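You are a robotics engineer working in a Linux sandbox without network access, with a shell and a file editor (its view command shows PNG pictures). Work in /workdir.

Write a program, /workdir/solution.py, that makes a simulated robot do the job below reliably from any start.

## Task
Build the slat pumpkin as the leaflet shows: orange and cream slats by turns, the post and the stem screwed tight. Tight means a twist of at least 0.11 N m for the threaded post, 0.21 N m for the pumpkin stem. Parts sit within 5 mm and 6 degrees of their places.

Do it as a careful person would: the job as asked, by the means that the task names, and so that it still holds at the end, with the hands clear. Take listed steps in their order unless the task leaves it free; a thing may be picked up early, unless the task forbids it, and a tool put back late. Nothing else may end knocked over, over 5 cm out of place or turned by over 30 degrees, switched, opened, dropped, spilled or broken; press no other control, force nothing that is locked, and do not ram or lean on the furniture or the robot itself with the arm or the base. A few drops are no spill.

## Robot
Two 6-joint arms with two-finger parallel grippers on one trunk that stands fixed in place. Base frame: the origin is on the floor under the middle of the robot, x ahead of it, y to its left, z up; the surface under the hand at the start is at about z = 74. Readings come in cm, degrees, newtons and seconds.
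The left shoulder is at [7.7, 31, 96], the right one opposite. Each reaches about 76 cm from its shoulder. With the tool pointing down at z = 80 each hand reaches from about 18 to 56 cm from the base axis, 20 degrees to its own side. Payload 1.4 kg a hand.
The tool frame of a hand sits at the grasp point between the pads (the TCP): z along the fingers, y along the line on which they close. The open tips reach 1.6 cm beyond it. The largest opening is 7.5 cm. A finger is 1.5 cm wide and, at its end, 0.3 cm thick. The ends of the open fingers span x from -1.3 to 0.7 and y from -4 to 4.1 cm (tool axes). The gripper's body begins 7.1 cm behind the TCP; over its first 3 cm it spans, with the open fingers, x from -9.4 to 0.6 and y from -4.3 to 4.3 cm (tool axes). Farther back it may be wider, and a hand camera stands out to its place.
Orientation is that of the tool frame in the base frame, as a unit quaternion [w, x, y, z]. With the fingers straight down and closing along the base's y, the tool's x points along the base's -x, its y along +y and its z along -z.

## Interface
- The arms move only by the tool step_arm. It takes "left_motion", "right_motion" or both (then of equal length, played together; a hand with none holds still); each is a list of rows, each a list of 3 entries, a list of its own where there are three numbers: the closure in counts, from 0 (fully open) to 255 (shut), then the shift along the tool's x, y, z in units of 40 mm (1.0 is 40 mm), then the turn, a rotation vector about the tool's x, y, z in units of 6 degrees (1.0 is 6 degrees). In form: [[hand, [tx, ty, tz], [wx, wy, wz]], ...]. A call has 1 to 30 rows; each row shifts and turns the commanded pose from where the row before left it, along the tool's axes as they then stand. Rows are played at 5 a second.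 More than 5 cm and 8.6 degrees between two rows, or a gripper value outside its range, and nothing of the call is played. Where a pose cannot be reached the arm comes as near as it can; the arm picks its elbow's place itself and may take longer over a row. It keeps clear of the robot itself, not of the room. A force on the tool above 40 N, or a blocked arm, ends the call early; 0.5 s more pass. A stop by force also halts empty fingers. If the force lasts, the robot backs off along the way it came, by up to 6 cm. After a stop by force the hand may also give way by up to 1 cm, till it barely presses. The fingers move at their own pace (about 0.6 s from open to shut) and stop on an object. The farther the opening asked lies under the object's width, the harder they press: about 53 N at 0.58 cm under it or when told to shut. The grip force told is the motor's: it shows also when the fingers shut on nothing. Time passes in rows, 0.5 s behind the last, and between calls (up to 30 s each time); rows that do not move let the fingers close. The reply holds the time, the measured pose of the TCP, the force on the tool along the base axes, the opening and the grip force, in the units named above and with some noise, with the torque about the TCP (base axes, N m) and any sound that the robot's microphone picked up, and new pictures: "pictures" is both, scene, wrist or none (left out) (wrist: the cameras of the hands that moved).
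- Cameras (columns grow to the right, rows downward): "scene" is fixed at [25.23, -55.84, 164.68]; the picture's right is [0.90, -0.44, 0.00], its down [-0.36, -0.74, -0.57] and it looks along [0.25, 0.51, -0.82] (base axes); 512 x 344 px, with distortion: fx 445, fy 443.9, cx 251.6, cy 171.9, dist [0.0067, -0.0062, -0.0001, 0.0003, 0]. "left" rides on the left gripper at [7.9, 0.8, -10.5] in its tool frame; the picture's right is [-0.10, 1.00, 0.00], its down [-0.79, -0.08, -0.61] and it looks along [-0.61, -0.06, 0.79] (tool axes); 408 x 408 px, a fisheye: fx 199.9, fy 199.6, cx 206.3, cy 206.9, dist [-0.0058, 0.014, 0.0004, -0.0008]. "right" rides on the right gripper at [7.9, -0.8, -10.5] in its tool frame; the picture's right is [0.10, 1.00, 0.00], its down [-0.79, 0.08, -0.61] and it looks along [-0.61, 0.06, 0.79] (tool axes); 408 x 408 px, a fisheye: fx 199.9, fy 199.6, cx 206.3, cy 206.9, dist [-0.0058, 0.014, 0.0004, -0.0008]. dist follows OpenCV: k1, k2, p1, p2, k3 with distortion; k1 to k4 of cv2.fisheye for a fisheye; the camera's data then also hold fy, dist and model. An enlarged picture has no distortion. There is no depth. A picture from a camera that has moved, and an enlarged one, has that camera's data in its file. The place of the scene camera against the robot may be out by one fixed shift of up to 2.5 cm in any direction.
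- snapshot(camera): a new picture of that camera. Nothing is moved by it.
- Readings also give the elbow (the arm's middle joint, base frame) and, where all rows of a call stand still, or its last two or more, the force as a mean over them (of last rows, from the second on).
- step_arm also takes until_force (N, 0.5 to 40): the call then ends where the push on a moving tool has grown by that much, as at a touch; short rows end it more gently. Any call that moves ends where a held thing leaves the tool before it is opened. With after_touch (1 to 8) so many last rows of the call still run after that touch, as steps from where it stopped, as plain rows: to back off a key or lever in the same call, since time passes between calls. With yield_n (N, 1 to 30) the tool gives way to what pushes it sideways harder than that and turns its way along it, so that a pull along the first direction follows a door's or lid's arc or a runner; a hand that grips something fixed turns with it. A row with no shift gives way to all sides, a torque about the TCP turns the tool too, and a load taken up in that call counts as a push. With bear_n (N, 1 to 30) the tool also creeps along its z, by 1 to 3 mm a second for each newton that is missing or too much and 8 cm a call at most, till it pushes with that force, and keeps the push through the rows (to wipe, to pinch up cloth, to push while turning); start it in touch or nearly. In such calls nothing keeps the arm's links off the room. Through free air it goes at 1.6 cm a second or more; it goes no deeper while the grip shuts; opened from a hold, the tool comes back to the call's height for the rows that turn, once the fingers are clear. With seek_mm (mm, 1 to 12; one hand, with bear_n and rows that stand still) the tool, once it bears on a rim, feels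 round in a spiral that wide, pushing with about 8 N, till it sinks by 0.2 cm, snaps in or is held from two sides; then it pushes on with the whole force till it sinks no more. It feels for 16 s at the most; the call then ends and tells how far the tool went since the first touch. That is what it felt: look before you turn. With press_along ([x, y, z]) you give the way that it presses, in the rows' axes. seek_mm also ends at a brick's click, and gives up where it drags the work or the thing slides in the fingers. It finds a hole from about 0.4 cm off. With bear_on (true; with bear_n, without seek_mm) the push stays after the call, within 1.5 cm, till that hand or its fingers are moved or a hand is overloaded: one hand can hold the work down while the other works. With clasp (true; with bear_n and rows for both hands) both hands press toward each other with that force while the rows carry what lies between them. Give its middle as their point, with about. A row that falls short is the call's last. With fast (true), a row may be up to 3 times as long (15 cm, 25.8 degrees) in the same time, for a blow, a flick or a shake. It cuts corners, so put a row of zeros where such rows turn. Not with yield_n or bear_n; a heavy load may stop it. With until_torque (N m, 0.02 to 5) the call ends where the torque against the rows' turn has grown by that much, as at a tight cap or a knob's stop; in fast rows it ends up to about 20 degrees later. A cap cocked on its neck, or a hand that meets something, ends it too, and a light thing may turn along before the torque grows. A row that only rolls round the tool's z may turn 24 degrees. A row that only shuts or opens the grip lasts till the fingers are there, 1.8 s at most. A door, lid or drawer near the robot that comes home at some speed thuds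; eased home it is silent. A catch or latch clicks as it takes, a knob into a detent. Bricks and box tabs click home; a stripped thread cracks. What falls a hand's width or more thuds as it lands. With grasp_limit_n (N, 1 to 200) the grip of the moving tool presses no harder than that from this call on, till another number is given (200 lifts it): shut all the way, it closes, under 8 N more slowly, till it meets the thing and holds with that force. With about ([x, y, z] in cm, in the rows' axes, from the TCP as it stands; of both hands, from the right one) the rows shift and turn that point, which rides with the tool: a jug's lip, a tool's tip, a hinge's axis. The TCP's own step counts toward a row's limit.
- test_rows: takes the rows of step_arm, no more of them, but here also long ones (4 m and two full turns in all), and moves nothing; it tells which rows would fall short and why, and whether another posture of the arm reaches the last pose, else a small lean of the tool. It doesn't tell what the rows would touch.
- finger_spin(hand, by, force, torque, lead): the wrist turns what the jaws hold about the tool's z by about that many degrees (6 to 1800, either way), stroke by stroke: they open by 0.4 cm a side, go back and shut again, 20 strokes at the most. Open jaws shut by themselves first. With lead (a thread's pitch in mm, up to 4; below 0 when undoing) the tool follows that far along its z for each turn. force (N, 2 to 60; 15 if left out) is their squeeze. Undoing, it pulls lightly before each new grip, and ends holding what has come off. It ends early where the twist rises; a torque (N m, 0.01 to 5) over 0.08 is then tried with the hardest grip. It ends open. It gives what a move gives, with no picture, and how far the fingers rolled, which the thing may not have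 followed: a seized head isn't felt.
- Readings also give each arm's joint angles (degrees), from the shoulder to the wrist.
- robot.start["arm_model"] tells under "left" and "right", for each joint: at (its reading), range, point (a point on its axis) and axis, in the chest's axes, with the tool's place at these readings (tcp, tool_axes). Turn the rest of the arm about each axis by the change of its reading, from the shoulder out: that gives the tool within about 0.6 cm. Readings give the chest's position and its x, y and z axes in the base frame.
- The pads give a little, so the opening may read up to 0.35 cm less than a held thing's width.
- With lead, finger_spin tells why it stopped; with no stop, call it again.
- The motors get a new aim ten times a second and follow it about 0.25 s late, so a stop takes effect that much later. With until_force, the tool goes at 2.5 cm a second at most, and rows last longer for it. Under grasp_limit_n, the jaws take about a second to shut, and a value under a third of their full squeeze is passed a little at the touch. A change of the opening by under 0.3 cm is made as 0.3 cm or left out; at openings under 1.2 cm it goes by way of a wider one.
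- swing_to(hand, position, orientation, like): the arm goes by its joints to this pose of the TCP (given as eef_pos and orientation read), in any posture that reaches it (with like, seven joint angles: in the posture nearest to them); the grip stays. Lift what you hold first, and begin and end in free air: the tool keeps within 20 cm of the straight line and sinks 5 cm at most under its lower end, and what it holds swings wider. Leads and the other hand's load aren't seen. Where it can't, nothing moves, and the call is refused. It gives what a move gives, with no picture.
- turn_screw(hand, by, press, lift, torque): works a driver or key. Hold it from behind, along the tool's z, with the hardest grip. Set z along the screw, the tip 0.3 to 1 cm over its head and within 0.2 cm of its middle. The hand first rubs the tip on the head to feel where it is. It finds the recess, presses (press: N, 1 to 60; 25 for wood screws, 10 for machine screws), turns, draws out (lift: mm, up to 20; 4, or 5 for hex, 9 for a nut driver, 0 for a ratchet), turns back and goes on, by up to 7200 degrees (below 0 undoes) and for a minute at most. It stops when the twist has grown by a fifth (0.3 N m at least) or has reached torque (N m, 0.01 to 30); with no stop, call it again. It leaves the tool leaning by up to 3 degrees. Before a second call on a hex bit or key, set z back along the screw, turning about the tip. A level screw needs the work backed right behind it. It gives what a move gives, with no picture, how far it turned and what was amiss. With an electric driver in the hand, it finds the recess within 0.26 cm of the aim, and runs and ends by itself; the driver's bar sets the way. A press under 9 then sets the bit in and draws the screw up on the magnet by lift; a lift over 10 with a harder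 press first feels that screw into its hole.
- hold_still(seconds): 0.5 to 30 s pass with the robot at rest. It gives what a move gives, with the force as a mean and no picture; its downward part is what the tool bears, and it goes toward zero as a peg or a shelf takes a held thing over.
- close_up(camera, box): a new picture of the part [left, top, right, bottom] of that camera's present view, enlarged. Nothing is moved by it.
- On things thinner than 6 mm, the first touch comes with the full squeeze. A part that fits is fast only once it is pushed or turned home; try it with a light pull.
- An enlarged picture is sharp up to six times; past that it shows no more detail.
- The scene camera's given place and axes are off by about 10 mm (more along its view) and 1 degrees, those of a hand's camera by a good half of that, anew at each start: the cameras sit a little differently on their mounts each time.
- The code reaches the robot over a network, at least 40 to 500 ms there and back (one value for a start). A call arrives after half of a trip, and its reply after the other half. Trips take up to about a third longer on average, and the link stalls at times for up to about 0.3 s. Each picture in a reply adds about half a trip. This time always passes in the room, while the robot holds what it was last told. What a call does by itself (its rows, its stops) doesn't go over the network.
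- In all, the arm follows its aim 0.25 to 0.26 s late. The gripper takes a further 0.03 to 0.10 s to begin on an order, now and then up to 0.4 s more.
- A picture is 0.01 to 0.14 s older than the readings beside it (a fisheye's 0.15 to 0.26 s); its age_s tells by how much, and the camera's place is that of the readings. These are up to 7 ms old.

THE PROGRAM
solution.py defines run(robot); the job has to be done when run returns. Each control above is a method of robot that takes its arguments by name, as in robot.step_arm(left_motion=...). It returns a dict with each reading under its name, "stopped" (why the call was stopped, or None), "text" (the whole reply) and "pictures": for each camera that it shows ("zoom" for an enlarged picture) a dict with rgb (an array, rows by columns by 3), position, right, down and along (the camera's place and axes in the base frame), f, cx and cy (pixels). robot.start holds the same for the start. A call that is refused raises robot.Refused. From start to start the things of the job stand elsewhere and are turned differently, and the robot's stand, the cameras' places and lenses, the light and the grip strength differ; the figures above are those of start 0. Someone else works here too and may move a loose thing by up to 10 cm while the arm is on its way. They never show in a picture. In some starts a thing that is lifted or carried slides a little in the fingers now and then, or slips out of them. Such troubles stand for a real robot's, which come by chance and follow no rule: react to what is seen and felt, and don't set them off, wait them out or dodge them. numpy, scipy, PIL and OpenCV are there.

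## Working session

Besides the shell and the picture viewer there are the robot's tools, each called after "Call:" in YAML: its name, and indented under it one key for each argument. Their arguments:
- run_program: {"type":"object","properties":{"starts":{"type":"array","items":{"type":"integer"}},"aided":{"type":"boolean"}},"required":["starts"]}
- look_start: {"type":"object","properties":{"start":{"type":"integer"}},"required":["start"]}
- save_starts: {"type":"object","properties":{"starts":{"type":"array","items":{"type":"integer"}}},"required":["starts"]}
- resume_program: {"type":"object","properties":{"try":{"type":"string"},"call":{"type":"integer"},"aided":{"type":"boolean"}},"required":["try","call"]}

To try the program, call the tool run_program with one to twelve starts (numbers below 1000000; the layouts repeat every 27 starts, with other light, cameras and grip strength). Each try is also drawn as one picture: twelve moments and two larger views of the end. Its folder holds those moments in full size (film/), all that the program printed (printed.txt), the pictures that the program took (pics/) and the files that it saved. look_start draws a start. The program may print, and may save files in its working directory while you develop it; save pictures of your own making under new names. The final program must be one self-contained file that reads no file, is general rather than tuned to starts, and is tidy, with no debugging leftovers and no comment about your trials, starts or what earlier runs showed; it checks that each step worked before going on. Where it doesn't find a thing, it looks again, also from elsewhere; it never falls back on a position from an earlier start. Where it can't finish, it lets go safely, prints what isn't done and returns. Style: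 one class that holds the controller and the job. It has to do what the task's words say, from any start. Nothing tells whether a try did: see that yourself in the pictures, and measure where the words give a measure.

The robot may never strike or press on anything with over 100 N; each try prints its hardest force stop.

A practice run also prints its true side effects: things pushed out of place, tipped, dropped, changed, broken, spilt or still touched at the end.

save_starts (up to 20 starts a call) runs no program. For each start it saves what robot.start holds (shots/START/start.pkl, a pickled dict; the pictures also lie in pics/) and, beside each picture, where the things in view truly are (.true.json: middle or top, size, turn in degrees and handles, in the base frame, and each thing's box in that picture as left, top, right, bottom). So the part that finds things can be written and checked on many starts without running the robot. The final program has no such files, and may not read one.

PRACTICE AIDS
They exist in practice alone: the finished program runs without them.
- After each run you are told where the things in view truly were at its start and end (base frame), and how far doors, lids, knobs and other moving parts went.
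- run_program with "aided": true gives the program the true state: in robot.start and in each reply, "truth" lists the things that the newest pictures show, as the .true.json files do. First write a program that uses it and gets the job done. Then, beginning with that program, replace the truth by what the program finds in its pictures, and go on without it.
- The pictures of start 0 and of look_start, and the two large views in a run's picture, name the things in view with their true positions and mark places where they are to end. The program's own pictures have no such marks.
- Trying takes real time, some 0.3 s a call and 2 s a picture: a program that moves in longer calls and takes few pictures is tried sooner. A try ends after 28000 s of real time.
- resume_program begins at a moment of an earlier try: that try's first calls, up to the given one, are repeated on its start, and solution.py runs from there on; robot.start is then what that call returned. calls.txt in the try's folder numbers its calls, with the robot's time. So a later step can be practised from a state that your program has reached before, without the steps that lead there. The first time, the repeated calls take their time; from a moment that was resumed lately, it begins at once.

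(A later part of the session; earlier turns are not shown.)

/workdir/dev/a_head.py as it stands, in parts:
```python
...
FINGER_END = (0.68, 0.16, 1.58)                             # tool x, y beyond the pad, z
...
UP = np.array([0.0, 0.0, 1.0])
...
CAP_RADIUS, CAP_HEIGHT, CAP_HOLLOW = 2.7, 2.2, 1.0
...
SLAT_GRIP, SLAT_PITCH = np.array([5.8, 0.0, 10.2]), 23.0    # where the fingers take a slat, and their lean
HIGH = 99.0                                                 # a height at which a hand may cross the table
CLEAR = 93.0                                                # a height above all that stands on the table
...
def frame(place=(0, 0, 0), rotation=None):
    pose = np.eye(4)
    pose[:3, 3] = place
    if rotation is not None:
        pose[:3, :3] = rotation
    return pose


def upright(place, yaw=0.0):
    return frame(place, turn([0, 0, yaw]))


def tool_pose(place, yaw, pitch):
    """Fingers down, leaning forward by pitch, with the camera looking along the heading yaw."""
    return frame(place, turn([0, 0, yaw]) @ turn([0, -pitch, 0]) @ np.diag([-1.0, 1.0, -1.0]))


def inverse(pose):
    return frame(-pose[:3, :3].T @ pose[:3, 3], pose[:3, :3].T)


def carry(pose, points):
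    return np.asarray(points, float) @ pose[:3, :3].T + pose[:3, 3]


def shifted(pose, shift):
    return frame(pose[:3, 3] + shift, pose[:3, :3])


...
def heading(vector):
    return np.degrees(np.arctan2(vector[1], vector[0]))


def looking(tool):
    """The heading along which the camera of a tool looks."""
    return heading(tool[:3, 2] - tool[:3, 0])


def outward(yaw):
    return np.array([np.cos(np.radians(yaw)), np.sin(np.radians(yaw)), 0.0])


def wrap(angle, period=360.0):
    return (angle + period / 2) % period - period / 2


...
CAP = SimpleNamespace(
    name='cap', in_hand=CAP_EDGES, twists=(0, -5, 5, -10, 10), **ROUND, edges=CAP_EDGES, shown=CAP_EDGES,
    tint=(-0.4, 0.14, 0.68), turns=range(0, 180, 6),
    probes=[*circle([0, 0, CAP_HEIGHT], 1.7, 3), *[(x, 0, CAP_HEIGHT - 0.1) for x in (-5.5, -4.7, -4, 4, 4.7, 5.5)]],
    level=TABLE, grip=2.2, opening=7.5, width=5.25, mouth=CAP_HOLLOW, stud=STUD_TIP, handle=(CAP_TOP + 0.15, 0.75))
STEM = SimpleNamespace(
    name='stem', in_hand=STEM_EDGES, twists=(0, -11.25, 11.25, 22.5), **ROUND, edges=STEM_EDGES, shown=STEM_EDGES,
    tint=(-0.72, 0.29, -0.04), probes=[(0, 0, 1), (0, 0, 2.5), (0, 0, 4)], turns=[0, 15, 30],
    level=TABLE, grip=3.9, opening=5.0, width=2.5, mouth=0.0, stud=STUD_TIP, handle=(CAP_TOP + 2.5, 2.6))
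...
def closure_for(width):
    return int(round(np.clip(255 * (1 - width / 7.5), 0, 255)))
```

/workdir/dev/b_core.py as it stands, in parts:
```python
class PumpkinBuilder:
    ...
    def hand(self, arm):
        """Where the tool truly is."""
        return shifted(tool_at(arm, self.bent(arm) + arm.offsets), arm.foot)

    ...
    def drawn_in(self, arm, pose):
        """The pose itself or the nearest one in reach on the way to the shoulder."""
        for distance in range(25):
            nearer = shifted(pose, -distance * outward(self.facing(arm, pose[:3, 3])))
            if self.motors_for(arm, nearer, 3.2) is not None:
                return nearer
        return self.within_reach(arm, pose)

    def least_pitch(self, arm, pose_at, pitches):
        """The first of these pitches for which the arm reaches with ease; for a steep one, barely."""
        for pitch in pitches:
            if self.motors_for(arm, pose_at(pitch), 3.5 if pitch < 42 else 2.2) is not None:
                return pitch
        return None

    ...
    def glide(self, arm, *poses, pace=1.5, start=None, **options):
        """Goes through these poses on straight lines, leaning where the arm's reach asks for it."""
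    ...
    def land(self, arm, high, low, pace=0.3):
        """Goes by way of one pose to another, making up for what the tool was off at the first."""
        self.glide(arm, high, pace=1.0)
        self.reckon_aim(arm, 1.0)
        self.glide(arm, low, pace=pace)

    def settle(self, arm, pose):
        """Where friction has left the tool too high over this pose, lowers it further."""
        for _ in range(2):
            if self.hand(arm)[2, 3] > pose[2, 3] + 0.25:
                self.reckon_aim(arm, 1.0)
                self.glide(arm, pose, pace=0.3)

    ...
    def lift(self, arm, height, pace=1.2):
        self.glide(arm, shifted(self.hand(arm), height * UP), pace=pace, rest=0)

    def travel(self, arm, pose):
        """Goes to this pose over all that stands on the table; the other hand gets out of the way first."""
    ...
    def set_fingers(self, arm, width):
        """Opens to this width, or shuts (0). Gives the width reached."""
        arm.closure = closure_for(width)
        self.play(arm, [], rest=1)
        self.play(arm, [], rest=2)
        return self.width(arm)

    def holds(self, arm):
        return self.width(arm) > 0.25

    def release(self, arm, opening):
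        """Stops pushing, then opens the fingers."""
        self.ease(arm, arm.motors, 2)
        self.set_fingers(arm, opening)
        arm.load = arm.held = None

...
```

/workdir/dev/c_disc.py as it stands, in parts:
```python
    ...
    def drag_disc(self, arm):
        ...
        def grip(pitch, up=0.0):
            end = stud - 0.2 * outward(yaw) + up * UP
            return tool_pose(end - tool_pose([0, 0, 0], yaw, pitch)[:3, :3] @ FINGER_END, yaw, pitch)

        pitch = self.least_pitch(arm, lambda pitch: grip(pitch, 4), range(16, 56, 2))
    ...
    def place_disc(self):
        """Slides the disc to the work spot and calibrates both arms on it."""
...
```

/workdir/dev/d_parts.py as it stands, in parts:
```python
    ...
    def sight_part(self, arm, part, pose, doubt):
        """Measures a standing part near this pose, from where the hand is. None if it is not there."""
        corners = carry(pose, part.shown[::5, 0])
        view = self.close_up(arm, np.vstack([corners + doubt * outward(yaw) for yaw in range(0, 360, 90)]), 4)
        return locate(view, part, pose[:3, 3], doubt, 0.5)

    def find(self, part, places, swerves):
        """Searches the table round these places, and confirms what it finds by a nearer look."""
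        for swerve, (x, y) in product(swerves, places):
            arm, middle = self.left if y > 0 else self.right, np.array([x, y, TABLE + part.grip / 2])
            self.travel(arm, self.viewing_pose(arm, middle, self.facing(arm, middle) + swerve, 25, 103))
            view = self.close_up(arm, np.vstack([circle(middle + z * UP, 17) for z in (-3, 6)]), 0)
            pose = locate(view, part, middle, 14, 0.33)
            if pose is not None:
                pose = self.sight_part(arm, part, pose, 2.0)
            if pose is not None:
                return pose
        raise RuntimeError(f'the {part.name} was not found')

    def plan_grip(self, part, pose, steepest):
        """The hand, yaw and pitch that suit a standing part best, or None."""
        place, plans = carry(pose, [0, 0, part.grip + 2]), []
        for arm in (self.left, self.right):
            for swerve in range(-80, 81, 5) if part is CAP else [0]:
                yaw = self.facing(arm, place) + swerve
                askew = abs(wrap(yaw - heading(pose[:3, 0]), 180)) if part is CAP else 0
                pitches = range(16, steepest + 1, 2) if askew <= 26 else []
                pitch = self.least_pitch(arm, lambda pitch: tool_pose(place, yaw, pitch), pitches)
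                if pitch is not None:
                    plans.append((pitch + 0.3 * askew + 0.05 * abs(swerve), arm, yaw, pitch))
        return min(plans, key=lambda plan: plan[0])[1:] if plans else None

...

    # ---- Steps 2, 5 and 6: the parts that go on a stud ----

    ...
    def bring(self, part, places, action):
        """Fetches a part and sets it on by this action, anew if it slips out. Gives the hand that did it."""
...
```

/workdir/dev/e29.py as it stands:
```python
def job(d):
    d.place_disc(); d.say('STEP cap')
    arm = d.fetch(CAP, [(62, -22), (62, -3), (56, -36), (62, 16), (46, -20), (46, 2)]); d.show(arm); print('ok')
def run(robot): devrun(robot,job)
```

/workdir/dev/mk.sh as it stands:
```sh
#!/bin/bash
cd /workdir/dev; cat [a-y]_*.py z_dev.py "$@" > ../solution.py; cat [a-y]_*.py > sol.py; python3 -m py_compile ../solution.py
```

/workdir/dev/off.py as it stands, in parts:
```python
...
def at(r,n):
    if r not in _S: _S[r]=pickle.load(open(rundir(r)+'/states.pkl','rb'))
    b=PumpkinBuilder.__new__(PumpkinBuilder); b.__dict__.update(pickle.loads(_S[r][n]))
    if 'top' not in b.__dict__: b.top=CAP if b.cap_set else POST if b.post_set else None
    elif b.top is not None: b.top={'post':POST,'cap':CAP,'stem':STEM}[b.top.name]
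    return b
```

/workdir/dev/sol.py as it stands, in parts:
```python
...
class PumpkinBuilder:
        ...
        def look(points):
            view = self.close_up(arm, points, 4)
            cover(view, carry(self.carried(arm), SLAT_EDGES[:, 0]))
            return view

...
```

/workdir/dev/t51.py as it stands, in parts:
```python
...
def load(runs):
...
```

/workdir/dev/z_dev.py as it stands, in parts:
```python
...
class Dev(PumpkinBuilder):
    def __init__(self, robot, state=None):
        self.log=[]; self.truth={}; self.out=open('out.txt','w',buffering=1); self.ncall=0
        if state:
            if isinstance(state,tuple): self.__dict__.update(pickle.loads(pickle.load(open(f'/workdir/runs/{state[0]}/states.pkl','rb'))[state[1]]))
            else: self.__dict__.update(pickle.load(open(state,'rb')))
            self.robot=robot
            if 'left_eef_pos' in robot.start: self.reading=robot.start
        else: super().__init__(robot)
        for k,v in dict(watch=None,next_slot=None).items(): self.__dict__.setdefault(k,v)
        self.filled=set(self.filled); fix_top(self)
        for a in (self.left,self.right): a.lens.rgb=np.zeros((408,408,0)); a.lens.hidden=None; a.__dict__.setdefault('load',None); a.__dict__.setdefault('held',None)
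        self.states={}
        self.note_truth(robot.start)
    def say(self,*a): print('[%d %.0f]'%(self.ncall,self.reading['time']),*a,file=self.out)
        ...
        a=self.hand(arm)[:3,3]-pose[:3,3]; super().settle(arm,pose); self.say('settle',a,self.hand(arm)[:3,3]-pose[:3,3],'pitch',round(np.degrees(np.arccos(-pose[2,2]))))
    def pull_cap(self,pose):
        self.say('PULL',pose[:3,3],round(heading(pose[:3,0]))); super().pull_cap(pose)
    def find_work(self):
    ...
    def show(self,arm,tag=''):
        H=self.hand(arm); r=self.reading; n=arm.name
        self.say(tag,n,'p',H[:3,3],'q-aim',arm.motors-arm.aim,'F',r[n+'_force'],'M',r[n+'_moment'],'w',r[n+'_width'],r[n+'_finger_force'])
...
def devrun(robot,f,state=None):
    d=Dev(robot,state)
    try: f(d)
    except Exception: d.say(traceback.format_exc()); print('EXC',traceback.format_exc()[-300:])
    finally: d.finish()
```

View /workdir/m1.png

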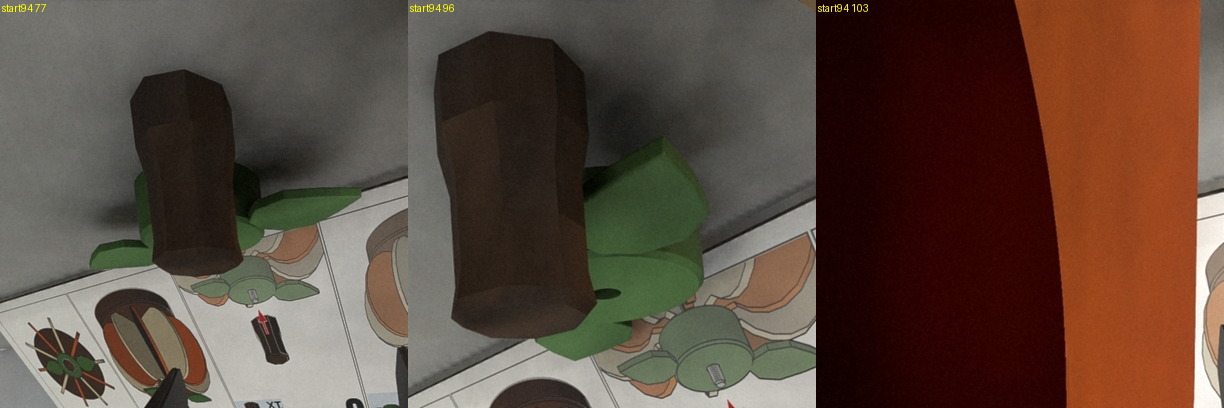

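```bash
cd /workdir/dev; cat off.py; cat e_slats.py; ls ../runs/043_start94
```

```text
import sys,glob,pickle
from sol import *
from PIL import Image
np.set_printoptions(precision=2, suppress=True, linewidth=170)
def rundir(r): return (glob.glob(f'/workdir/runs/{r}') or glob.glob(f'/workdir/runs/{r}*'))[0]
def state(r,tag):
    b=PumpkinBuilder.__new__(PumpkinBuilder); b.__dict__.update(pickle.load(open(f'{rundir(r)}/state_{tag}.pkl','rb'))); return b
def log(r): return pickle.load(open(f'{rundir(r)}/log.pkl','rb'))
def pic(e):
    c,p=list(e['pics'].items())[0]; p=dict(p,rgb=cv2.imdecode(np.frombuffer(p['rgb'],np.uint8),1)); cam=e['kw'].get('camera',c)
    return make_view(p,e['arms'][cam]['camera'] if cam!='scene' else None)
def mont(ims,out='/workdir/m1.png',cols=4,labels=None,scale=1):
    sys.path.insert(0,'/workdir'); from mont import mont as m
    m([np.clip(i,0,255).astype(np.uint8) for i in ims],out,cols,scale,[str(l) for l in labels] if labels is not None else None)
def sheet(r,ns=None,out='/workdir/m1.png',cols=4,scale=1):
    L=[e for e in log(r) if e['pics'] and (ns is None or e['n'] in ns)]
    mont([pic(e).rgb for e in L],out,cols,[e['n'] for e in L],scale)
def draw(im,view,pts,col=(0,255,0),k=1):
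    for u in project(view,pts): cv2.circle(im,(int(round((u[0]+.5)*k-.5)),int(round((u[1]+.5)*k-.5))),0 if k==1 else 1,col,-1)
    return im
def overlay(view,edges,pose,col=(0,255,0),im=None):
    im=np.clip(view.rgb,0,255).astype(np.uint8).copy() if im is None else im
    o=edges[on_outline(edges,carry(inverse(pose),view.pose[:3,3]))]; px=project(view,carry(pose,o[:,0])); px=px[in_sight(view,px)]
    for u in px: cv2.circle(im,(int(round(u[0])),int(round(u[1]))),1,col,-1)
    return im
def fits(r,ns=None,cols=5,scale=0.7,gain=1.0,out='/workdir/m1.png'):
    ims=[];lab=[]
    for e in log(r):
        if not e['pics'] or e['control']!='close_up' or (ns is not None and e['n'] not in ns): continue
        v=pic(e); im=np.clip(v.rgb*gain,0,255).astype(np.uint8)
        if 'hidden' in e:
            v.hidden=np.unpackbits(e['hidden'])[:v.hidden.size].reshape(v.hidden.shape)
            cv2.drawContours(im,cv2.findContours(v.hidden,cv2.RETR_LIST,cv2.CHAIN_APPROX_NONE)[0],-1,(0,120,255),1)
        if 'fit' in e and e['fit'][1] is not None:
            k,p=e['fit']; E={'slat':SLAT_EDGES,'slots':np.vstack([slot_edges(range(10)),DISC_EDGES])}[k] if isinstance(k,str) else k
            overlay(v,E,p,im=im)
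        if 'fit2' in e: v.hidden[:]=0; overlay(v,*e['fit2'],col=(0,255,255),im=im)
        ims.append(im); lab.append(e['n'])
    mont(ims,out,cols,lab,scale)
_S={}
def at(r,n):
    if r not in _S: _S[r]=pickle.load(open(rundir(r)+'/states.pkl','rb'))
    b=PumpkinBuilder.__new__(PumpkinBuilder); b.__dict__.update(pickle.loads(_S[r][n]))
    if 'top' not in b.__dict__: b.top=CAP if b.cap_set else POST if b.post_set else None
    elif b.top is not None: b.top={'post':POST,'cap':CAP,'stem':STEM}[b.top.name]
    return b

    # ---- Steps 3 and 4: the slats ----

    def survey_rack(self, arm):
        """Finds the five slats in the rack on this hand's side."""
        for y, height in ((24, 101), (17, 99), (31, 103)):
            middle = np.array([48.0, y * arm.side, RACK_TOP])
            self.travel(arm, self.within_reach(arm, self.viewing_pose(arm, middle + [2, 0, 5], 0, 25, height)))
            view = self.close_up(arm, [middle + [x, y, z] for x in (-6, 10) for y in (-17, 17) for z in (0, 13)], 0)
            poses = poses_about(upright(middle), 9, 20.5, step=RACK_PITCH / 16)
            scores = outline_scores(view, SLAT_EDGES, poses, 0.13).reshape(-1, 161)
            rows = sum(scores[:, 16 * k:16 * k + 97] for k in range(5)) / 5
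            row, column = np.unravel_index(rows.argmax(), rows.shape)
            found = poses.reshape(-1, 161, 4, 4)[row, column:column + 65:16]
            if rows.max() > 0.35 and scores[row, column:column + 65:16].min() > 0.2:
                return [SimpleNamespace(arm=arm, pose=pose, redness=slat_redness(view, pose)) for pose in found]
        raise RuntimeError(f'the {arm.name} rack of slats was not found')

    def survey_racks(self):
        """Finds all ten slats; the five redder ones are the orange ones."""
        self.racked = self.survey_rack(self.right) + self.survey_rack(self.left)
        for rank, slat in enumerate(sorted(self.racked, key=lambda slat: slat.redness)):
            slat.colour = 'cream' if rank < 5 else 'orange'

    def pick_slat(self, slat):
        """Lifts a slat out of its rack. Gives whether the fingers hold it."""
        arm, planned = slat.arm, inverse(tool_pose(SLAT_GRIP, 0, SLAT_PITCH))
        arm.closure = closure_for(2.8)
        self.travel(arm, shifted(slat.pose @ inverse(planned), [-2, 0, 8]))
        view = self.close_up(arm, carry(slat.pose, SLAT_EDGES[:, 0]), 20)
        poses = poses_about(slat.pose, 1.2, 1.6)
        scores = outline_scores(view, SLAT_EDGES, poses, 0.1, even=True) - 0.1 * abs(poses[:, 0, 3] - slat.pose[0, 3])
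        pose, share, _ = fit_outline(view, SLAT_EDGES, poses[scores.argmax()], [0.2, 0.5, 0.15, 0.5, 0.3, 2],
                                     pivot=(5, 0, 0))
        if share < 0.4:
            return False
        grip = pose @ inverse(planned)
        self.glide(arm, shifted(grip, 5.5 * UP), rest=0)
        self.land(arm, shifted(grip, 2.5 * UP), grip, pace=0.7)
        self.set_fingers(arm, 0)
        held = inverse(self.hand(arm)) @ pose
        held = frame(held[:3, 3] * [1, 0, 1], turn(gap(planned, held)[3:] * [0, 1, 0]) @ planned[:3, :3])
        lifted = shifted(self.hand(arm), 3 * UP)
        self.glide(arm, lifted, pace=0.7, rest=0)
        if not self.holds(arm):
            self.set_fingers(arm, 2.8)
            return False
        arm.load, arm.held = SLAT_EDGES, held
        self.glide(arm, shifted(lifted, [-9, 0, CLEAR + 11.5 - lifted[2, 3]]), pace=2.5, rest=0)
        return True

    def view_held_slat(self, arm):
        if not self.holds(arm):
            raise RuntimeError('a slat slipped out')
        view = self.close_up(arm, carry(self.carried(arm), SLAT_EDGES[:, 0]), 18)
        view.hidden[:] = 0      # the edges that count lie in front of the fingers
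        return view

    def sight_held_slat(self, arm, earlier, gripped):
        """Measures how the slat has slid and turned since it was gripped, by a new view and one from elsewhere."""
        view = self.view_held_slat(arm)
        earlier.pose = view.pose
        arm.held = track_held([earlier, view], self.hand(arm), SLAT, gripped)

    @staticmethod
    def slat_over(seat, held, out, aside, up, lean=10.0, tilt=0.0):
        """The tool's pose that has the tab's outer end so far from where it enters the slot."""
        corner = frame([TAB_CORNER[0] + out, aside, up], turn([tilt, lean, 0]))
        return seat @ corner @ frame(-TAB_CORNER) @ inverse(held)

    def insert_slat(self, arm, seat, side):
        """Sets the tab's lowest corner down beside the slot, slides it in and presses the slat home.

        Gives whether the slat has gone down at the slot by the depth of its tab.
        """
        tip = carry(arm.held, TAB_CORNER)

        def at(out, aside, up, lean=10.0, tilt=6.0):
            return self.slat_over(seat, arm.held, out, side * aside, up, lean, -side * tilt)

        def tip_now():
            return (carry(inverse(seat) @ self.hand(arm), tip) - [TAB_CORNER[0], 0, 0]) * [1, side, 1]

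        def lead(out, aside, down):
            return self.push_lead(arm, tip, seat[:3, :3] @ [out, side * aside, -down])

        wanted, landed = np.array([-0.19, -0.2]), np.full(3, np.inf)
        self.glide(arm, at(1.0, 0, 1.7), rest=0)
        self.land(arm, at(*wanted, 1.5), at(*wanted, 0.45))
        aimed = wanted + 0.8 * (wanted - tip_now()[:2])
        for _ in range(6):
            self.peck(arm, at(*aimed, 0), 1.2, 0.4)
            last, landed = landed, tip_now()
            if landed[2] > 0.28 and abs(landed[2] - last[2]) > 0.12:    # it may have stopped in the air
                self.reckon_aim(arm, 0.7)
            elif np.abs(landed[:2] - wanted).max() < 0.15 or landed[2] < -0.3 and abs(landed[1]) < 0.15:
                break
            else:
                aimed += 0.9 * (wanted - landed[:2])
        if landed[2] > 0.7:
            return False
        resting = arm.aim.copy()
        for force in np.arange(1.2, 4.1, 0.55):
            reply = self.ease(arm, resting + lead(0.22 * force, force, 0.5), 2)
            slid, sunk = tip_now()[1] - 0.16 * force, landed[2] - tip_now()[2]
            if slid > (1.8 if sunk > 0.35 else 1.2) or cut_short(reply):
                return False
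            if slid > max(-0.05, landed[1] + 0.1) or sunk > 0.2:
                break
        out, level = tip_now()[0], max(landed[2], -0.15)
        self.ease(arm, resting + lead(1.8, 0.8, 2.0), 3)
        self.glide(arm, at(out, slid, level - 0.2, 9, 0), start=at(out, slid, level), lead=lead(1.3, 0.4, 2))
        self.glide(arm, at(0, slid, level - 0.5, 3, 0), at(0, slid, level - 1.3, 0, 0), pace=0.25,
                   start=at(out, slid, level - 0.2, 9, 0), lead=lead(0.7, 0, 2.5))
        self.ease(arm, arm.aim + lead(-0.7, 0, 1.5), 2)
        return abs(tip_now()[0]) < 1.2 and tip_now()[2] < min(level, 0.3) - 0.85

    def set_slat(self, arm, slot):
        """Carries the held slat to its slot and seats it there."""
        def beside(up, farther=0.0):
            seat = self.slot_pose(slot)
            eye = carry(inverse(seat) @ self.slat_over(seat, arm.held, 0, 0, up, 7.5), CAMERA_PLACE)
            return self.slat_over(seat, arm.held, max(3.5, POST_RADIUS - eye[0]) + farther, 0, up, 7.5)

        def look(points):
            view = self.close_up(arm, points, 4)
            cover(view, carry(self.carried(arm), SLAT_EDGES[:, 0]))
            return view

        side = 1 if wrap(heading(self.slot_pose(slot)[:3, 0]) - self.facing(arm, self.disc[:3, 3])) > 0 else -1
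        gripped = arm.held
        for attempt in range(9):
            self.travel(arm, self.within_reach(arm, beside(CLEAR - DISC_TOP)))
            from_above = self.sight_work(look(self.work_points()), 2.0)
            if not self.well_placed(1.4):
                raise LookupError('the disc has strayed')
            aloft = self.view_held_slat(arm)
            self.glide(arm, beside(1.7, 2.2 * (attempt % 2)), pace=2.0, rest=2)
            self.sight_held_slat(arm, aloft, gripped)
            around = carry(self.slot_pose(slot), [[x, y, 0] for x in (0, 9) for y in (-5, 5)])
            seen = self.sight_slots(look(around), 1.6, 9, 0.18)
            if seen is None and attempt == 0:
                continue
            seat = self.slot_pose(slot, from_above if seen is None else seen)
            if self.insert_slat(arm, seat, side if attempt % 3 < 2 else -side):
                self.release(arm, 1.9)
                self.lift(arm, 4.5)
                return
            self.ease(arm, arm.motors, 2)
            self.lift(arm, DISC_TOP + 1.4 - carry(self.carried(arm), TAB_CORNER)[2], pace=0.6)
        raise RuntimeError('a slat did not go into its slot')

    def check_slat(self, arm, slot):
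        """Looks down on the slat just set, to see that it stands in its slot and not farther out."""
        for swerve in (0, 20, -20):
            self.travel(arm, self.within_reach(arm, self.slot_pose(slot) @ tool_pose([8.5, 0, 25], swerve, 10)))
            view = self.close_up(arm, np.vstack([circle(self.disc[:3, 3] + z * UP, 10) for z in (0, 12)]), 2)
            fingers = view.hidden.copy()
            seat = self.slot_pose(slot, self.sight_work(view, 3.0))
            view.hidden = fingers
            seated = poses_about(seat, 0.4, 0.4)
            astray = [pose @ frame([x, 0, z]) for pose in poses_about(seat, 0, 0.6)
                      for x in np.arange(1.2, 4, 0.2) for z in (0, -TAB_CORNER[2])]
            scores = [outline_scores(view, SLAT_EDGES, poses, 0.13, even=True).max() for poses in (seated, astray)]
            if scores[0] > max(0.28, scores[1] - 0.12):
                return
        raise RuntimeError('a slat does not stand in its slot')

    def fit_slats(self, colour):
        """Sets the five slats of this colour into every other slot.

        One slot points straight ahead. Each hand fills slots that point away from its own side.
        """
        slats = sorted((slat for slat in self.racked if slat.colour == colour),
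                       key=lambda slat: (slat.arm is self.right, abs(slat.pose[1, 3])))
        first = min((slot for slot in range(10) if slot not in self.filled),
                    key=lambda slot: abs(wrap(heading(self.slot_pose(slot)[:3, 0]) + 144)))
        for index, slat in sorted(enumerate(slats), key=lambda job: job[1].arm is not self.busy):
            arm, slot = slat.arm, (first + 2 * index) % 10
            self.next_slot = slot, arm.side * min(arm.side * (72 * index - 144), 36)
            self.arrange_work()
            if not any(self.pick_slat(slat) for _ in range(3)):
                raise RuntimeError(f'one of the {colour} slats could not be picked up')
            self.persist(self.set_slat, arm, slot)
            self.filled.add(slot)
            self.next_slot = None
            self.persist(self.check_slat, arm, slot)
calls.txt
film
film.png
log.pkl
out.txt
pics
printed.txt
solution.py
states.pkl
```

```bash
cd /workdir; ls shots | tr '\n' ' '; ls shots/0/pics; python3 - <<'E'
import json,glob
t=json.load(open(glob.glob('/workdir/shots/0/pics/*scene*.true.json')[0]))
print(type(t)); 
for x in (t if isinstance(t,list) else t.get('things',t)): print({k:v for k,v in x.items() if k!='box'})
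E
```

```text
0 1 10 11 12 13 14 15 16 17 18 19 2 20 21 22 23 24 25 26 27 28 29 3 4 5 6 7 8 9 000_left.json
000_left.png
000_left.true.json
000_right.json
000_right.png
000_right.true.json
000_scene.json
000_scene.png
000_scene.true.json
<class 'dict'>
{'name': 'slotted disc', 'centre': [55.1, 7.0, 75.8], 'size': [14.8, 14.8, 3.6], 'yaw': -20.0, 'tilt': 0, 'foot_top_z': [74.0, 77.6]}
{'name': 'orange pumpkin slat', 'centre': [50.5, 38.7, 81.7], 'size': [8.2, 0.6, 14.1], 'yaw': 0.0, 'tilt': 0, 'foot_top_z': [74.7, 88.8]}
{'name': 'cream pumpkin slat', 'centre': [50.5, 34.6, 81.7], 'size': [8.2, 0.6, 14.1], 'yaw': 0.0, 'tilt': 0, 'foot_top_z': [74.7, 88.8]}
{'name': 'orange pumpkin slat', 'centre': [50.5, -16.4, 81.7], 'size': [8.2, 0.6, 14.1], 'yaw': 0.0, 'tilt': 0, 'foot_top_z': [74.7, 88.8]}
{'name': 'cream pumpkin slat', 'centre': [50.5, 26.4, 81.7], 'size': [8.2, 0.6, 14.1], 'yaw': 0.0, 'tilt': 0, 'foot_top_z': [74.7, 88.8]}
{'name': 'orange pumpkin slat', 'centre': [50.5, 30.5, 81.7], 'size': [8.2, 0.6, 14.1], 'yaw': 0.0, 'tilt': 0, 'foot_top_z': [74.7, 88.8]}
{'name': 'cream pumpkin slat', 'centre': [50.5, -12.3, 81.7], 'size': [8.2, 0.6, 14.1], 'yaw': 0.0, 'tilt': 0, 'foot_top_z': [74.7, 88.8]}
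{'name': 'orange pumpkin slat', 'centre': [50.5, 22.3, 81.7], 'size': [8.2, 0.6, 14.1], 'yaw': 0.0, 'tilt': 0, 'foot_top_z': [74.7, 88.8]}
{'name': 'cream pumpkin slat', 'centre': [50.5, -28.7, 81.7], 'size': [8.2, 0.6, 14.1], 'yaw': 0.0, 'tilt': 0, 'foot_top_z': [74.7, 88.8]}
{'name': 'orange pumpkin slat', 'centre': [50.5, -24.6, 81.7], 'size': [8.2, 0.6, 14.1], 'yaw': 0.0, 'tilt': 0, 'foot_top_z': [74.7, 88.8]}
{'name': 'cream pumpkin slat', 'centre': [50.5, -20.5, 81.7], 'size': [8.2, 0.6, 14.1], 'yaw': 0.0, 'tilt': 0, 'foot_top_z': [74.7, 88.8]}
{'name': 'leaf cap', 'centre': [54.0, -35.3, 75.1], 'size': [14.2, 5.4, 2.2], 'yaw': -166.0, 'tilt': 0, 'foot_top_z': [74.0, 76.2]}
{'name': 'threaded post', 'centre': [62.5, 25.0, 82.2], 'size': [1.9, 1.9, 15.3], 'yaw': -90.0, 'tilt': 0, 'foot_top_z': [74.6, 89.9]}
{'name': 'pumpkin stem', 'centre': [68.1, 14.3, 76.4], 'size': [3.0, 3.0, 4.8], 'yaw': -114.0, 'tilt': 0, 'foot_top_z': [74.0, 78.8]}
{'name': 'cone pick', 'centre': [22.5, -61.5, 78.1], 'size': [4.4, 4.4, 7.1], 'yaw': -90.0, 'tilt': 0, 'foot_top_z': [74.6, 81.7]}
{'name': 'rose pick', 'centre': [30.8, -61.4, 77.0], 'size': [4.0, 4.4, 4.8], 'yaw': -90.0, 'tilt': 0, 'foot_top_z': [74.6, 79.4]}
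```

```bash
cd /workdir; python3 - <<'E'
import json,glob,numpy as np
for s in range(27):
    T={}
    sl=[]
    for f in glob.glob(f'/workdir/shots/{s}/pics/*.true.json'):
        t=json.load(open(f)); 
        for x in t.get('things',t):
            T[x['name']]=x
            if 'slat' in x['name']: sl.append(x['centre'][:2])
    sl=np.array(sl); c=np.array(T['leaf cap']['centre'][:2]); sh=np.array([7.7,31*np.sign(c[1])]); d=c-sh
    f=np.degrees(np.arctan2(d[1],d[0])); lv=(T['leaf cap']['yaw']-f+90)%180-90
    print(s,'cap',c,'d %.0f leaves %.0f'%(np.hypot(*d),lv),'stem',T['pumpkin stem']['centre'][:2],'post',T['threaded post']['centre'][:2],'disc',T['slotted disc']['centre'][:2],'racks x',sl[:,0].min(),sl[:,0].max(),'y',sl[sl[:,1]>0,1].min(),sl[sl[:,1]<0,1].max())
E
```

```text
0 cap [ 54.  -35.3] d 46 leaves 19 stem [68.1, 14.3] post [62.5, 25.0] disc [55.1, 7.0] racks x 50.5 50.5 y 22.3 -12.3
1 cap [ 63.7 -14.1] d 58 leaves -26 stem [69.3, 2.8] post [62.5, 20.0] disc [57.4, 0.0] racks x 50.5 50.5 y 17.3 -17.3
2 cap [ 64.  -19.6] d 57 leaves -36 stem [65.7, 10.0] post [62.5, 25.0] disc [50.6, 9.3] racks x 50.5 50.5 y 22.3 -12.3
3 cap [ 63.  -24.6] d 56 leaves -70 stem [65.1, -13.3] post [62.5, 15.0] disc [49.1, -3.8] racks x 50.5 50.5 y 12.3 -22.3
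4 cap [ 64.6 -24.9] d 57 leaves -51 stem [66.7, 9.6] post [62.5, 20.0] disc [44.0, -2.5] racks x 50.5 50.5 y 17.3 -17.3
5 cap [ 64.  -18.7] d 58 leaves -37 stem [67.8, 15.1] post [62.5, 25.0] disc [54.6, 7.6] racks x 50.5 50.5 y 22.3 -12.3
6 cap [ 72.  -34.8] d 64 leaves -43 stem [64.7, -4.6] post [62.5, 15.0] disc [43.0, 1.2] racks x 50.5 50.5 y 12.3 -22.3
7 cap [ 48.9 -39.4] d 42 leaves 12 stem [56.1, 17.5] post [62.5, 25.0] disc [48.0, 3.5] racks x 50.5 50.5 y 22.3 -12.3
8 cap [ 66.8 -24.7] d 59 leaves 90 stem [57.3, -1.2] post [62.5, 25.0] disc [42.5, 11.7] racks x 50.5 50.5 y 22.3 -12.3
9 cap [56.9 -4.8] d 56 leaves 64 stem [50.7, 8.2] post [62.5, 20.0] disc [42.0, -5.7] racks x 50.5 50.5 y 17.3 -17.3
10 cap [ 64.4 -15.5] d 59 leaves -49 stem [56.8, 12.2] post [62.5, 20.0] disc [43.2, 3.3] racks x 50.5 50.5 y 17.3 -17.3
11 cap [ 63.1 -25.8] d 56 leaves 79 stem [67.9, 17.3] post [62.5, 25.0] disc [52.4, 6.2] racks x 50.5 50.5 y 22.3 -12.3
12 cap [63.2 -3.1] d 62 leaves -90 stem [63.3, 14.4] post [62.5, 25.0] disc [46.5, 8.1] racks x 50.5 50.5 y 22.3 -12.3
13 cap [67.6 -6.2] d 65 leaves 69 stem [65.1, 4.7] post [62.5, 15.0] disc [50.9, -5.5] racks x 50.5 50.5 y 12.3 -22.3
14 cap [ 64.9 -25.2] d 57 leaves 49 stem [61.4, 3.0] post [62.5, 20.0] disc [47.8, 2.8] racks x 50.5 50.5 y 17.3 -17.3
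15 cap [ 63.6 -28.1] d 56 leaves 52 stem [56.7, 5.4] post [62.5, 15.0] disc [53.7, -7.7] racks x 50.5 50.5 y 12.3 -22.3
16 cap [65.4 -4. ] d 64 leaves 45 stem [57.5, 17.2] post [62.5, 25.0] disc [51.2, 4.4] racks x 50.5 50.5 y 22.3 -12.3
17 cap [ 63.3 -22.3] d 56 leaves -89 stem [55.9, 17.9] post [62.5, 25.0] disc [55.1, 4.9] racks x 50.5 50.5 y 22.3 -12.3
18 cap [ 63.8 -17.7] d 58 leaves -59 stem [63.1, 4.0] post [62.5, 25.0] disc [45.8, 3.8] racks x 50.5 50.5 y 22.3 -12.3
19 cap [63.9 -8.2] d 61 leaves -32 stem [68.3, 4.5] post [62.5, 25.0] disc [47.9, 5.2] racks x 50.5 50.5 y 22.3 -12.3
20 cap [ 69.  -24.7] d 62 leaves 8 stem [66.1, 18.8] post [62.5, 25.0] disc [49.7, 3.0] racks x 50.5 50.5 y 22.3 -12.3
21 cap [ 65.7 -19.3] d 59 leaves 75 stem [58.7, 15.9] post [62.5, 25.0] disc [41.8, 12.5] racks x 50.5 50.5 y 22.3 -12.3
22 cap [ 64.  -21.1] d 57 leaves 6 stem [56.8, 12.2] post [62.5, 20.0] disc [55.7, -1.5] racks x 50.5 50.5 y 17.3 -17.3
23 cap [ 62.5 -19.3] d 56 leaves -74 stem [60.5, 11.7] post [62.5, 25.0] disc [46.8, 2.6] racks x 50.5 50.5 y 22.3 -12.3
24 cap [ 60.4 -12.3] d 56 leaves 75 stem [56.0, 0.9] post [62.5, 25.0] disc [42.0, 5.8] racks x 50.5 50.5 y 22.3 -12.3
25 cap [ 63.4 -26.9] d 56 leaves -32 stem [65.0, 1.9] post [62.5, 15.0] disc [59.1, -10.3] racks x 50.5 50.5 y 12.3 -22.3
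26 cap [65.9 -1.7] d 65 leaves 66 stem [62.9, 14.9] post [62.5, 25.0] disc [45.8, 3.0] racks x 50.5 50.5 y 22.3 -12.3
```

View /workdir/runs/043_start94/film.png

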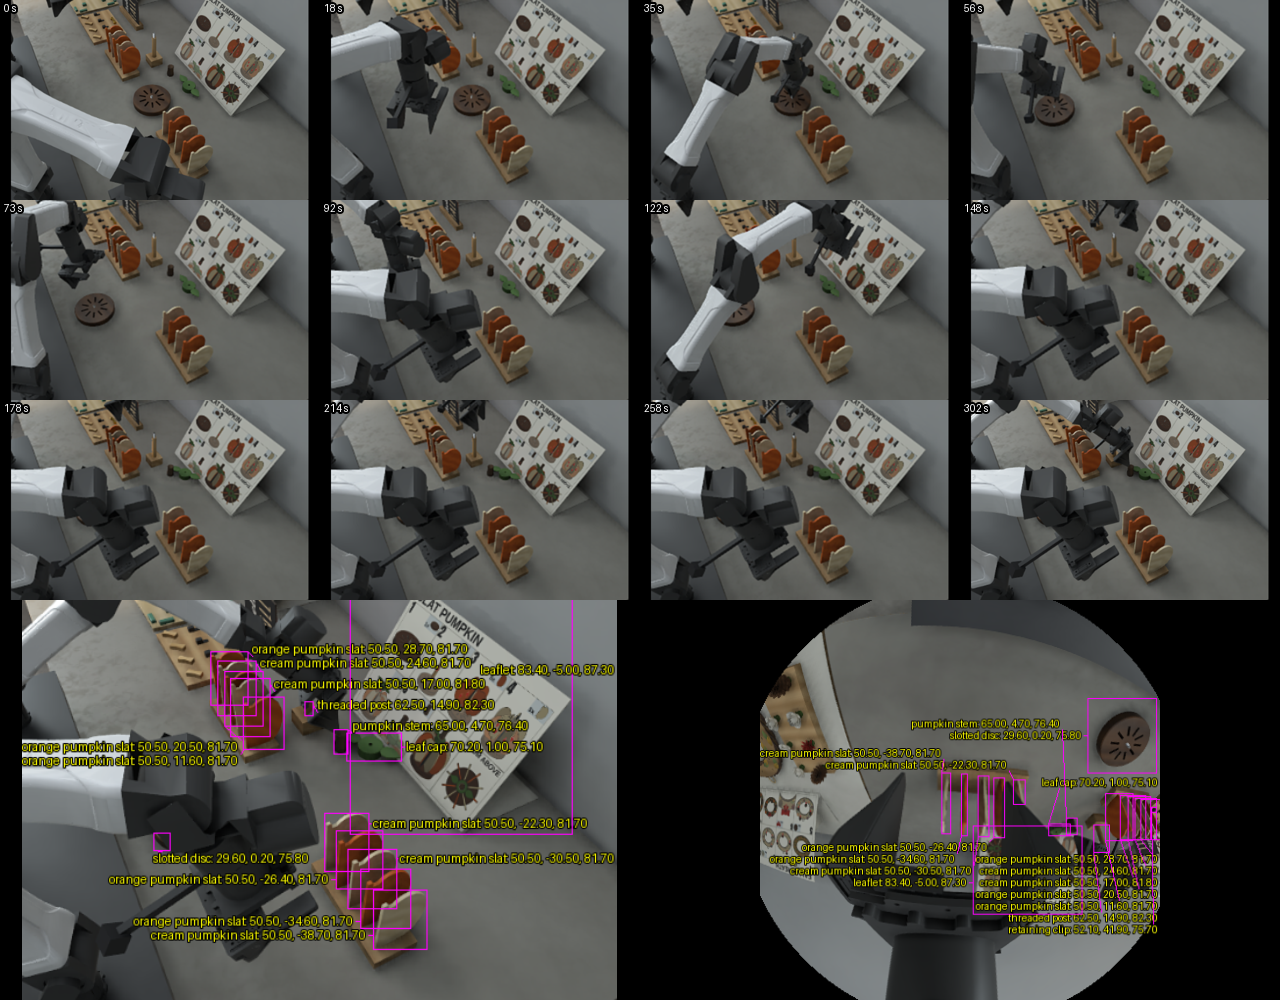

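```bash
cd /workdir/dev; mkdir -p ../dev_bak_043; cp [a-z]_*.py ../dev_bak_043/; python3 - <<'E'
import re
s=open('d_parts.py').read()
a=s.index("    def plan_grip(self"); b=s.index("    # ---- Steps 2, 5 and 6")
new='''    def hindrance(self, place, yaw):
        """How much the loose stem stands in the way of a low hand that comes to this place along yaw."""
        if self.stem_place is None:
            return 0.0
        ahead, aside = carry(inverse(upright(place, yaw)), self.stem_place)[:2]
        return 8 * max(0.0, 6.5 - np.hypot(ahead - np.clip(ahead, -17, 0), aside))

    def plan_grip(self, part, pose, steepest):
        """The hand, yaw and pitch that suit a standing part best, or None."""
        place, plans = carry(pose, [0, 0, part.grip + 2]), []
        for arm in (self.left, self.right):
            for swerve in range(-80, 81, 5) if part is CAP else [0]:
                yaw = self.facing(arm, place) + swerve
                askew = abs(wrap(yaw - heading(pose[:3, 0]), 180)) if part is CAP else 0
                pitches = range(16, steepest + 1, 2) if askew <= 26 else []
                pitch = self.least_pitch(arm, lambda pitch: tool_pose(place, yaw, pitch), pitches)
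                if pitch is not None:
                    cost = pitch + 0.3 * askew + 0.05 * abs(swerve) + self.hindrance(place, yaw)
                    plans.append((cost, arm, yaw, pitch))
        return min(plans, key=lambda plan: plan[0])[1:] if plans else None

    def approach(self, arm, part, pose, near):
        """Measures a standing part from this near pose of the open hand, or from higher up. None if it is gone."""
        arm.closure = closure_for(7.5)
        self.travel(arm, near)
        seen = self.sight_part(arm, part, pose, 2.0)
        if seen is None:
            self.glide(arm, self.drawn_in(arm, shifted(near, 4.5 * UP - 2.5 * outward(looking(near) + 70))), rest=2)
            seen = self.sight_part(arm, part, pose, 2.0)
        return seen

    def grip_part(self, part, pose, arm, yaw, pitch):
        """Shuts the fingers on a standing part and lifts it. Gives whether they hold it."""
        def grip(up=0.0):
            return tool_pose(carry(pose, [0, 0, part.grip + up]), yaw, pitch)

        pose = self.approach(arm, part, pose, shifted(grip(5.5), -3 * outward(yaw)))
        if pose is None:
            return False
        arm.closure = closure_for(part.opening)
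        self.glide(arm, grip(4.8), pace=1.2, rest=0)
        self.land(arm, grip(2.5), grip(), pace=0.6)
        self.settle(arm, grip())
        if abs(self.set_fingers(arm, 0) - part.width) < 0.45:
            held = inverse(self.hand(arm)) @ upright(pose[:3, 3], heading(pose[:3, 0]) if part is CAP else yaw)
            self.lift(arm, 3.5, pace=0.7)
            if self.holds(arm):
                arm.load, arm.held = part.edges, shifted(held, [0, -carry(held, [0, 0, part.grip])[1], 0])
                return True
        self.set_fingers(arm, part.opening)
        self.lift(arm, 5)
        return False

    def plan_pull(self, pose):
        """The best way to draw a far cap nearer: the hand, its yaw and pitch, and where and how it pulls.

        The shut fingers hook over the far rim, clear of the leaves. Where that is too far, they turn
        the near leaf toward the arm or, if it points there, pinch it.
        """
        top, plans = carry(pose, [0, 0, CAP_HEIGHT + 1.5]), []
        for arm in (self.left, self.right):
            facing = self.facing(arm, top)
            leaves = wrap(heading(pose[:3, 0]) - facing, 180)
            rim, leaf = facing - np.copysign(max(0, 52 - abs(leaves)), leaves), -4.7 * outward(facing + leaves)
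            across = facing + leaves - np.copysign(90, leaves)
            hooking = (0, 46, facing, (CAP_RADIUS + 1.1) * outward(rim), rim, False)
            pinching = (20, 56, facing + 0.6 * leaves, leaf, facing, True)
            turning = (35, 56, facing, leaf + 2.6 * outward(across), (facing + across) / 2, False)
            for cost, steepest, yaw, catch, way, pinch in (hooking, pinching if abs(leaves) < 36 else turning):
                pitch = self.least_pitch(arm, lambda pitch: pointing(top + catch, yaw, pitch),
                                         range(20, steepest + 1, 2))
                if pitch is not None:
                    cost += pitch + self.hindrance(top + catch, yaw) + self.hindrance(top, way)
                    plans.append((cost, arm, yaw, pitch, catch, way, pinch))
        if not plans:
            raise RuntimeError('the cap is out of reach')
        return min(plans, key=lambda plan: plan[0])[1:]

    def pull_cap(self, pose, arm, yaw, pitch, catch, way, pinch):
        """Lowers the fingers' ends at catch from the cap's middle and draws them back against the heading way."""
        def hook(up, drawn=0.0):
            return pointing(carry(pose, [0, 0, CAP_HEIGHT + up]) + catch - drawn * outward(way), yaw, pitch)

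        pose = self.approach(arm, CAP, pose, hook(5, 2 if pinch else 6))
        if pose is None:
            return
        arm.closure = closure_for(6.0 if pinch else 0.6)
        self.land(arm, hook(1.5), hook(-1.1))
        self.settle(arm, hook(-1.1))
        if pinch:
            self.set_fingers(arm, 0)
        self.glide(arm, hook(-1.4, 6.5), start=hook(-1.1), pace=0.5)
        if pinch:
            self.release(arm, 6.0)
        self.glide(arm, hook(4, 5.5), pace=1.0, rest=0)
        arm.closure = closure_for(7.5)

    def fetch(self, part, places):
        """Finds a part and lifts it. Gives the hand that holds it."""
        for attempt in range(12):
            pose = self.find(part, places, attempt // 3)
            places = [pose[:2, 3], *places]
            plan = self.plan_grip(part, pose, 40 if part is CAP else 58)
            if plan is None and part is CAP:
                self.pull_cap(pose, *self.plan_pull(pose))
            elif plan is None:
                raise RuntimeError(f'the {part.name} is out of reach')
            elif self.grip_part(part, pose, *plan):
                return plan[0]
        raise RuntimeError(f'the {part.name} could not be picked up')

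'''
s=s[:a]+new+s[b:]
s=s.replace('''    def find(self, part, places, swerves):
        """Searches the table round these places, and confirms what it finds by a nearer look."""
        for swerve, (x, y) in product(swerves, places):''','''    def find(self, part, places, first_side=0):
        """Searches the table round these places from three sides, and confirms what it finds by a nearer look."""
        for swerve, (x, y) in product(np.roll([0, 25, -25], first_side), places):''')
open('d_parts.py','w').write(s)

s=open('f_job.py').read(); print(s[:200])
E
grep -n "def fit_cap" -A14 d_parts.py; grep -n "next_slot = None   #" -B8 -A2 b_core.py a_head.py
```

```text
    # ---- The whole job ----

    def let_go(self, arm):
        """Sets down whatever the hand holds, beside the pumpkin, and parks the hand."""
        if arm.load is not None and self.holds(arm):
273:    def fit_cap(self):
274-        """Step 5: sets the leaf cap on."""
275-        self.arrange_work()
276-        arm = self.bring(CAP, [(62, -22), (62, -3), (56, -36), (62, 16), (46, -20), (46, 2)], self.set_cap)
277-        self.persist(self.check_cap, arm)
278-
279-    def fit_stem(self):
280-        """Step 6: screws the stem onto the post."""
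281-        arm = self.bring(STEM, [(61, 9), (62, -8), (62, 26), (46, 8), (62, -26), (46, -12)], self.start_thread)
282-        self.persist(self.screw_tight, arm, STEM, CAP_TOP + 3.7, 0.33)
b_core.py-9-        self.left, self.right = self.make_arm('left', 1), self.make_arm('right', -1)
b_core.py-10-        self.disc = None        # the disc's pose, at the middle of its top
b_core.py-11-        self.disc_stays = []    # x, y and yaw of each place where the disc has been seen at rest
b_core.py-12-        self.sightings = []
b_core.py-13-        self.busy = None        # the arm that is not parked
b_core.py-14-        self.top = None         # the last part that has been set on the disc's axis
b_core.py-15-        self.racked = []        # the slats as they were found in the racks
b_core.py-16-        self.filled = set()     # the slots that have a slat
b_core.py:17:        self.next_slot = None   # the slot that is being filled, and the heading that it should have
b_core.py-18-
b_core.py-19-    # ---- The arms ----
```

```bash
cd /workdir/dev; python3 - <<'E'
s=open('a_head.py').read()
s=s.replace('''def inverse(pose):''','''def pointing(end, yaw, pitch):
    """The same, with the place given for the fingers' ends."""
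    return tool_pose(end, yaw, pitch) @ frame([-FINGER_END[0], 0, -FINGER_END[2]])


def inverse(pose):''',1)
s=s.replace('''HIGH = 99.0 ''','''CAP_PLACES = [(62, -22), (62, -3), (56, -36), (62, 16), (46, -20), (46, 2)]    # the middles of the areas to search
STEM_PLACES = [(61, 9), (62, -8), (62, 26), (46, 8), (62, -26), (46, -12)]
HIGH = 99.0 ''',1)
open('a_head.py','w').write(s)
s=open('c_disc.py').read()
old='''            end = stud - 0.2 * outward(yaw) + up * UP
            return tool_pose(end - tool_pose([0, 0, 0], yaw, pitch)[:3, :3] @ FINGER_END, yaw, pitch)
'''
assert old in s
s=s.replace(old,'''            return pointing(stud - 0.2 * outward(yaw) + up * UP, yaw, pitch)
''')
open('c_disc.py','w').write(s)
s=open('b_core.py').read()
s=s.replace('''that it should have
''','''that it should have
        self.stem_place = None  # where the stem stands while the cap is fetched
''',1)
open('b_core.py','w').write(s)
s=open('d_parts.py').read()
s=s.replace('''        arm = self.bring(CAP, [(62, -22), (62, -3), (56, -36), (62, 16), (46, -20), (46, 2)], self.set_cap)
''','''        self.stem_place = self.find(STEM, STEM_PLACES)[:3, 3]
        arm = self.bring(CAP, CAP_PLACES, self.set_cap)
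''')
s=s.replace('''        arm = self.bring(STEM, [(61, 9), (62, -8), (62, 26), (46, 8), (62, -26), (46, -12)], self.start_thread)
''','''        places, self.stem_place = [self.stem_place[:2], *STEM_PLACES], None
        arm = self.bring(STEM, places, self.start_thread)
''')
open('d_parts.py','w').write(s)
s=open('z_dev.py').read()
s=s.replace('''    def pull_cap(self,pose):
        self.say('PULL',pose[:3,3],round(heading(pose[:3,0]))); super().pull_cap(pose)''','''    def pull_cap(self,pose,arm,*a):
        self.say('PULL',pose[:3,3],round(heading(pose[:3,0])),arm.name,*[np.round(x,1) for x in a]); super().pull_cap(pose,arm,*a)''')
s=s.replace("dict(watch=None,next_slot=None)","dict(watch=None,next_slot=None,stem_place=None)")
open('z_dev.py','w').write(s)
open('e29.py','w').write('''def job(d):
    d.place_disc(); d.say('STEP cap')
    d.stem_place = d.find(STEM, STEM_PLACES)[:3, 3]
    arm = d.fetch(CAP, CAP_PLACES); d.show(arm); print('ok')
def run(robot): devrun(robot,job)
''')
E
cat e23.py; ./mk.sh e29.py; cat > t95.py <<'E'
from off import *
import json
b=at('043_start94',61)
rows=[]
for s in range(27):
    T={}
    for f in glob.glob(f'/workdir/shots/{s}/pics/*.true.json'):
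        t=json.load(open(f))
        for x in t.get('things',t): T[x['name']]=x
    c=T['leaf cap']; pose=upright([*c['centre'][:2],74],c['yaw']); out=[]
    for st in (None,np.r_[T['pumpkin stem']['centre'][:2],74]):
        b.stem_place=st
        p=b.plan_grip(CAP,pose,40)
        if p: out.append(f'grip {p[0].name} {p[1]:.0f} {p[2]} h{b.hindrance(pose[:3,3],p[1]):.0f}')
        else:
            try: p=b.plan_pull(pose); out.append(f'pull {p[0].name} {p[1]:.0f} {p[2]} catch {p[3][:2]} way {p[4]:.0f} {p[5]}')
            except RuntimeError as e: out.append(str(e))
    print(s,out[1],'' if out[0]==out[1] else '   WAS '+out[0])
b.stem_place=np.array([65,4.7,74])
for yaw in range(0,180,15):
    pose=upright([69.7,1,74],yaw); p=b.plan_pull(pose); print(yaw,f'pull {p[0].name} {p[1]:.0f} {p[2]} catch {p[3][:2]} way {p[4]:.0f} {p[5]}')
E
python3 t95.py
```

```text
def job(d,first=0):
    for name,step in d.steps()[first:]:
        d.say('STEP',name); d.keep(); step()
        if d.robot.start.get('truth'): d.tell('disc','post')
    d.let_go(d.busy); print('done')
def run(robot): devrun(robot,job)
0 grip right 14 16 h0 
1 grip right -5 30 h0 
2 grip right -20 30 h0 
3 grip right -40 28 h0 
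4 grip right -30 30 h0 
5 grip right -19 30 h0 
6 pull right -4 40 catch [-1.39  5.19] way 20 False 
7 grip right -2 16 h0 
8 pull right 5 40 catch [3.79 0.33] way 5 False 
9 grip right 76 28 h0 
10 grip right -21 34 h0 
11 grip right 59 34 h0 
12 pull right 25 44 catch [3.44 1.62] way 25 False 
13 pull right 21 44 catch [ 2.68 -4.65] way 11 False 
14 grip right 35 30 h0 
15 grip right 42 28 h0 
16 pull right 24 38 catch [ 0.84 -5.31] way 2 False 
17 pull right 8 34 catch [3.77 0.51] way 8 False 
18 grip right -23 32 h0 
19 grip right -4 36 h0 
20 grip right 15 38 h0 
21 pull right 10 40 catch [3.74 0.67] way 10 False 
22 grip right 14 26 h0 
23 grip right -39 32 h0 
24 grip right 73 34 h0 
25 grip right -27 26 h0 
26 pull right 25 44 catch [ 2.84 -4.56] way 14 False 
0 pull right 10 44 catch [-4.7 -0. ] way 26 True
15 pull right 19 42 catch [-4.54 -1.22] way 26 True
30 pull right 28 42 catch [-4.07 -2.35] way 26 True
45 pull right 37 42 catch [-3.32 -3.32] way 26 True
60 pull right 46 46 catch [-2.35 -4.07] way 26 True
75 pull right 26 50 catch [ 1.29 -5.21] way 5 False
90 pull right 26 54 catch [ 2.6 -4.7] way 13 False
105 pull left -24 50 catch [1.29 5.21] way -5 False
120 pull left -46 46 catch [-2.35  4.07] way -24 True
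135 pull right 26 56 catch [-1.48  5.16] way 35 False
150 pull right 26 52 catch [-2.77  4.6 ] way 43 False
165 pull left -19 42 catch [-4.54  1.22] way -24 True
```

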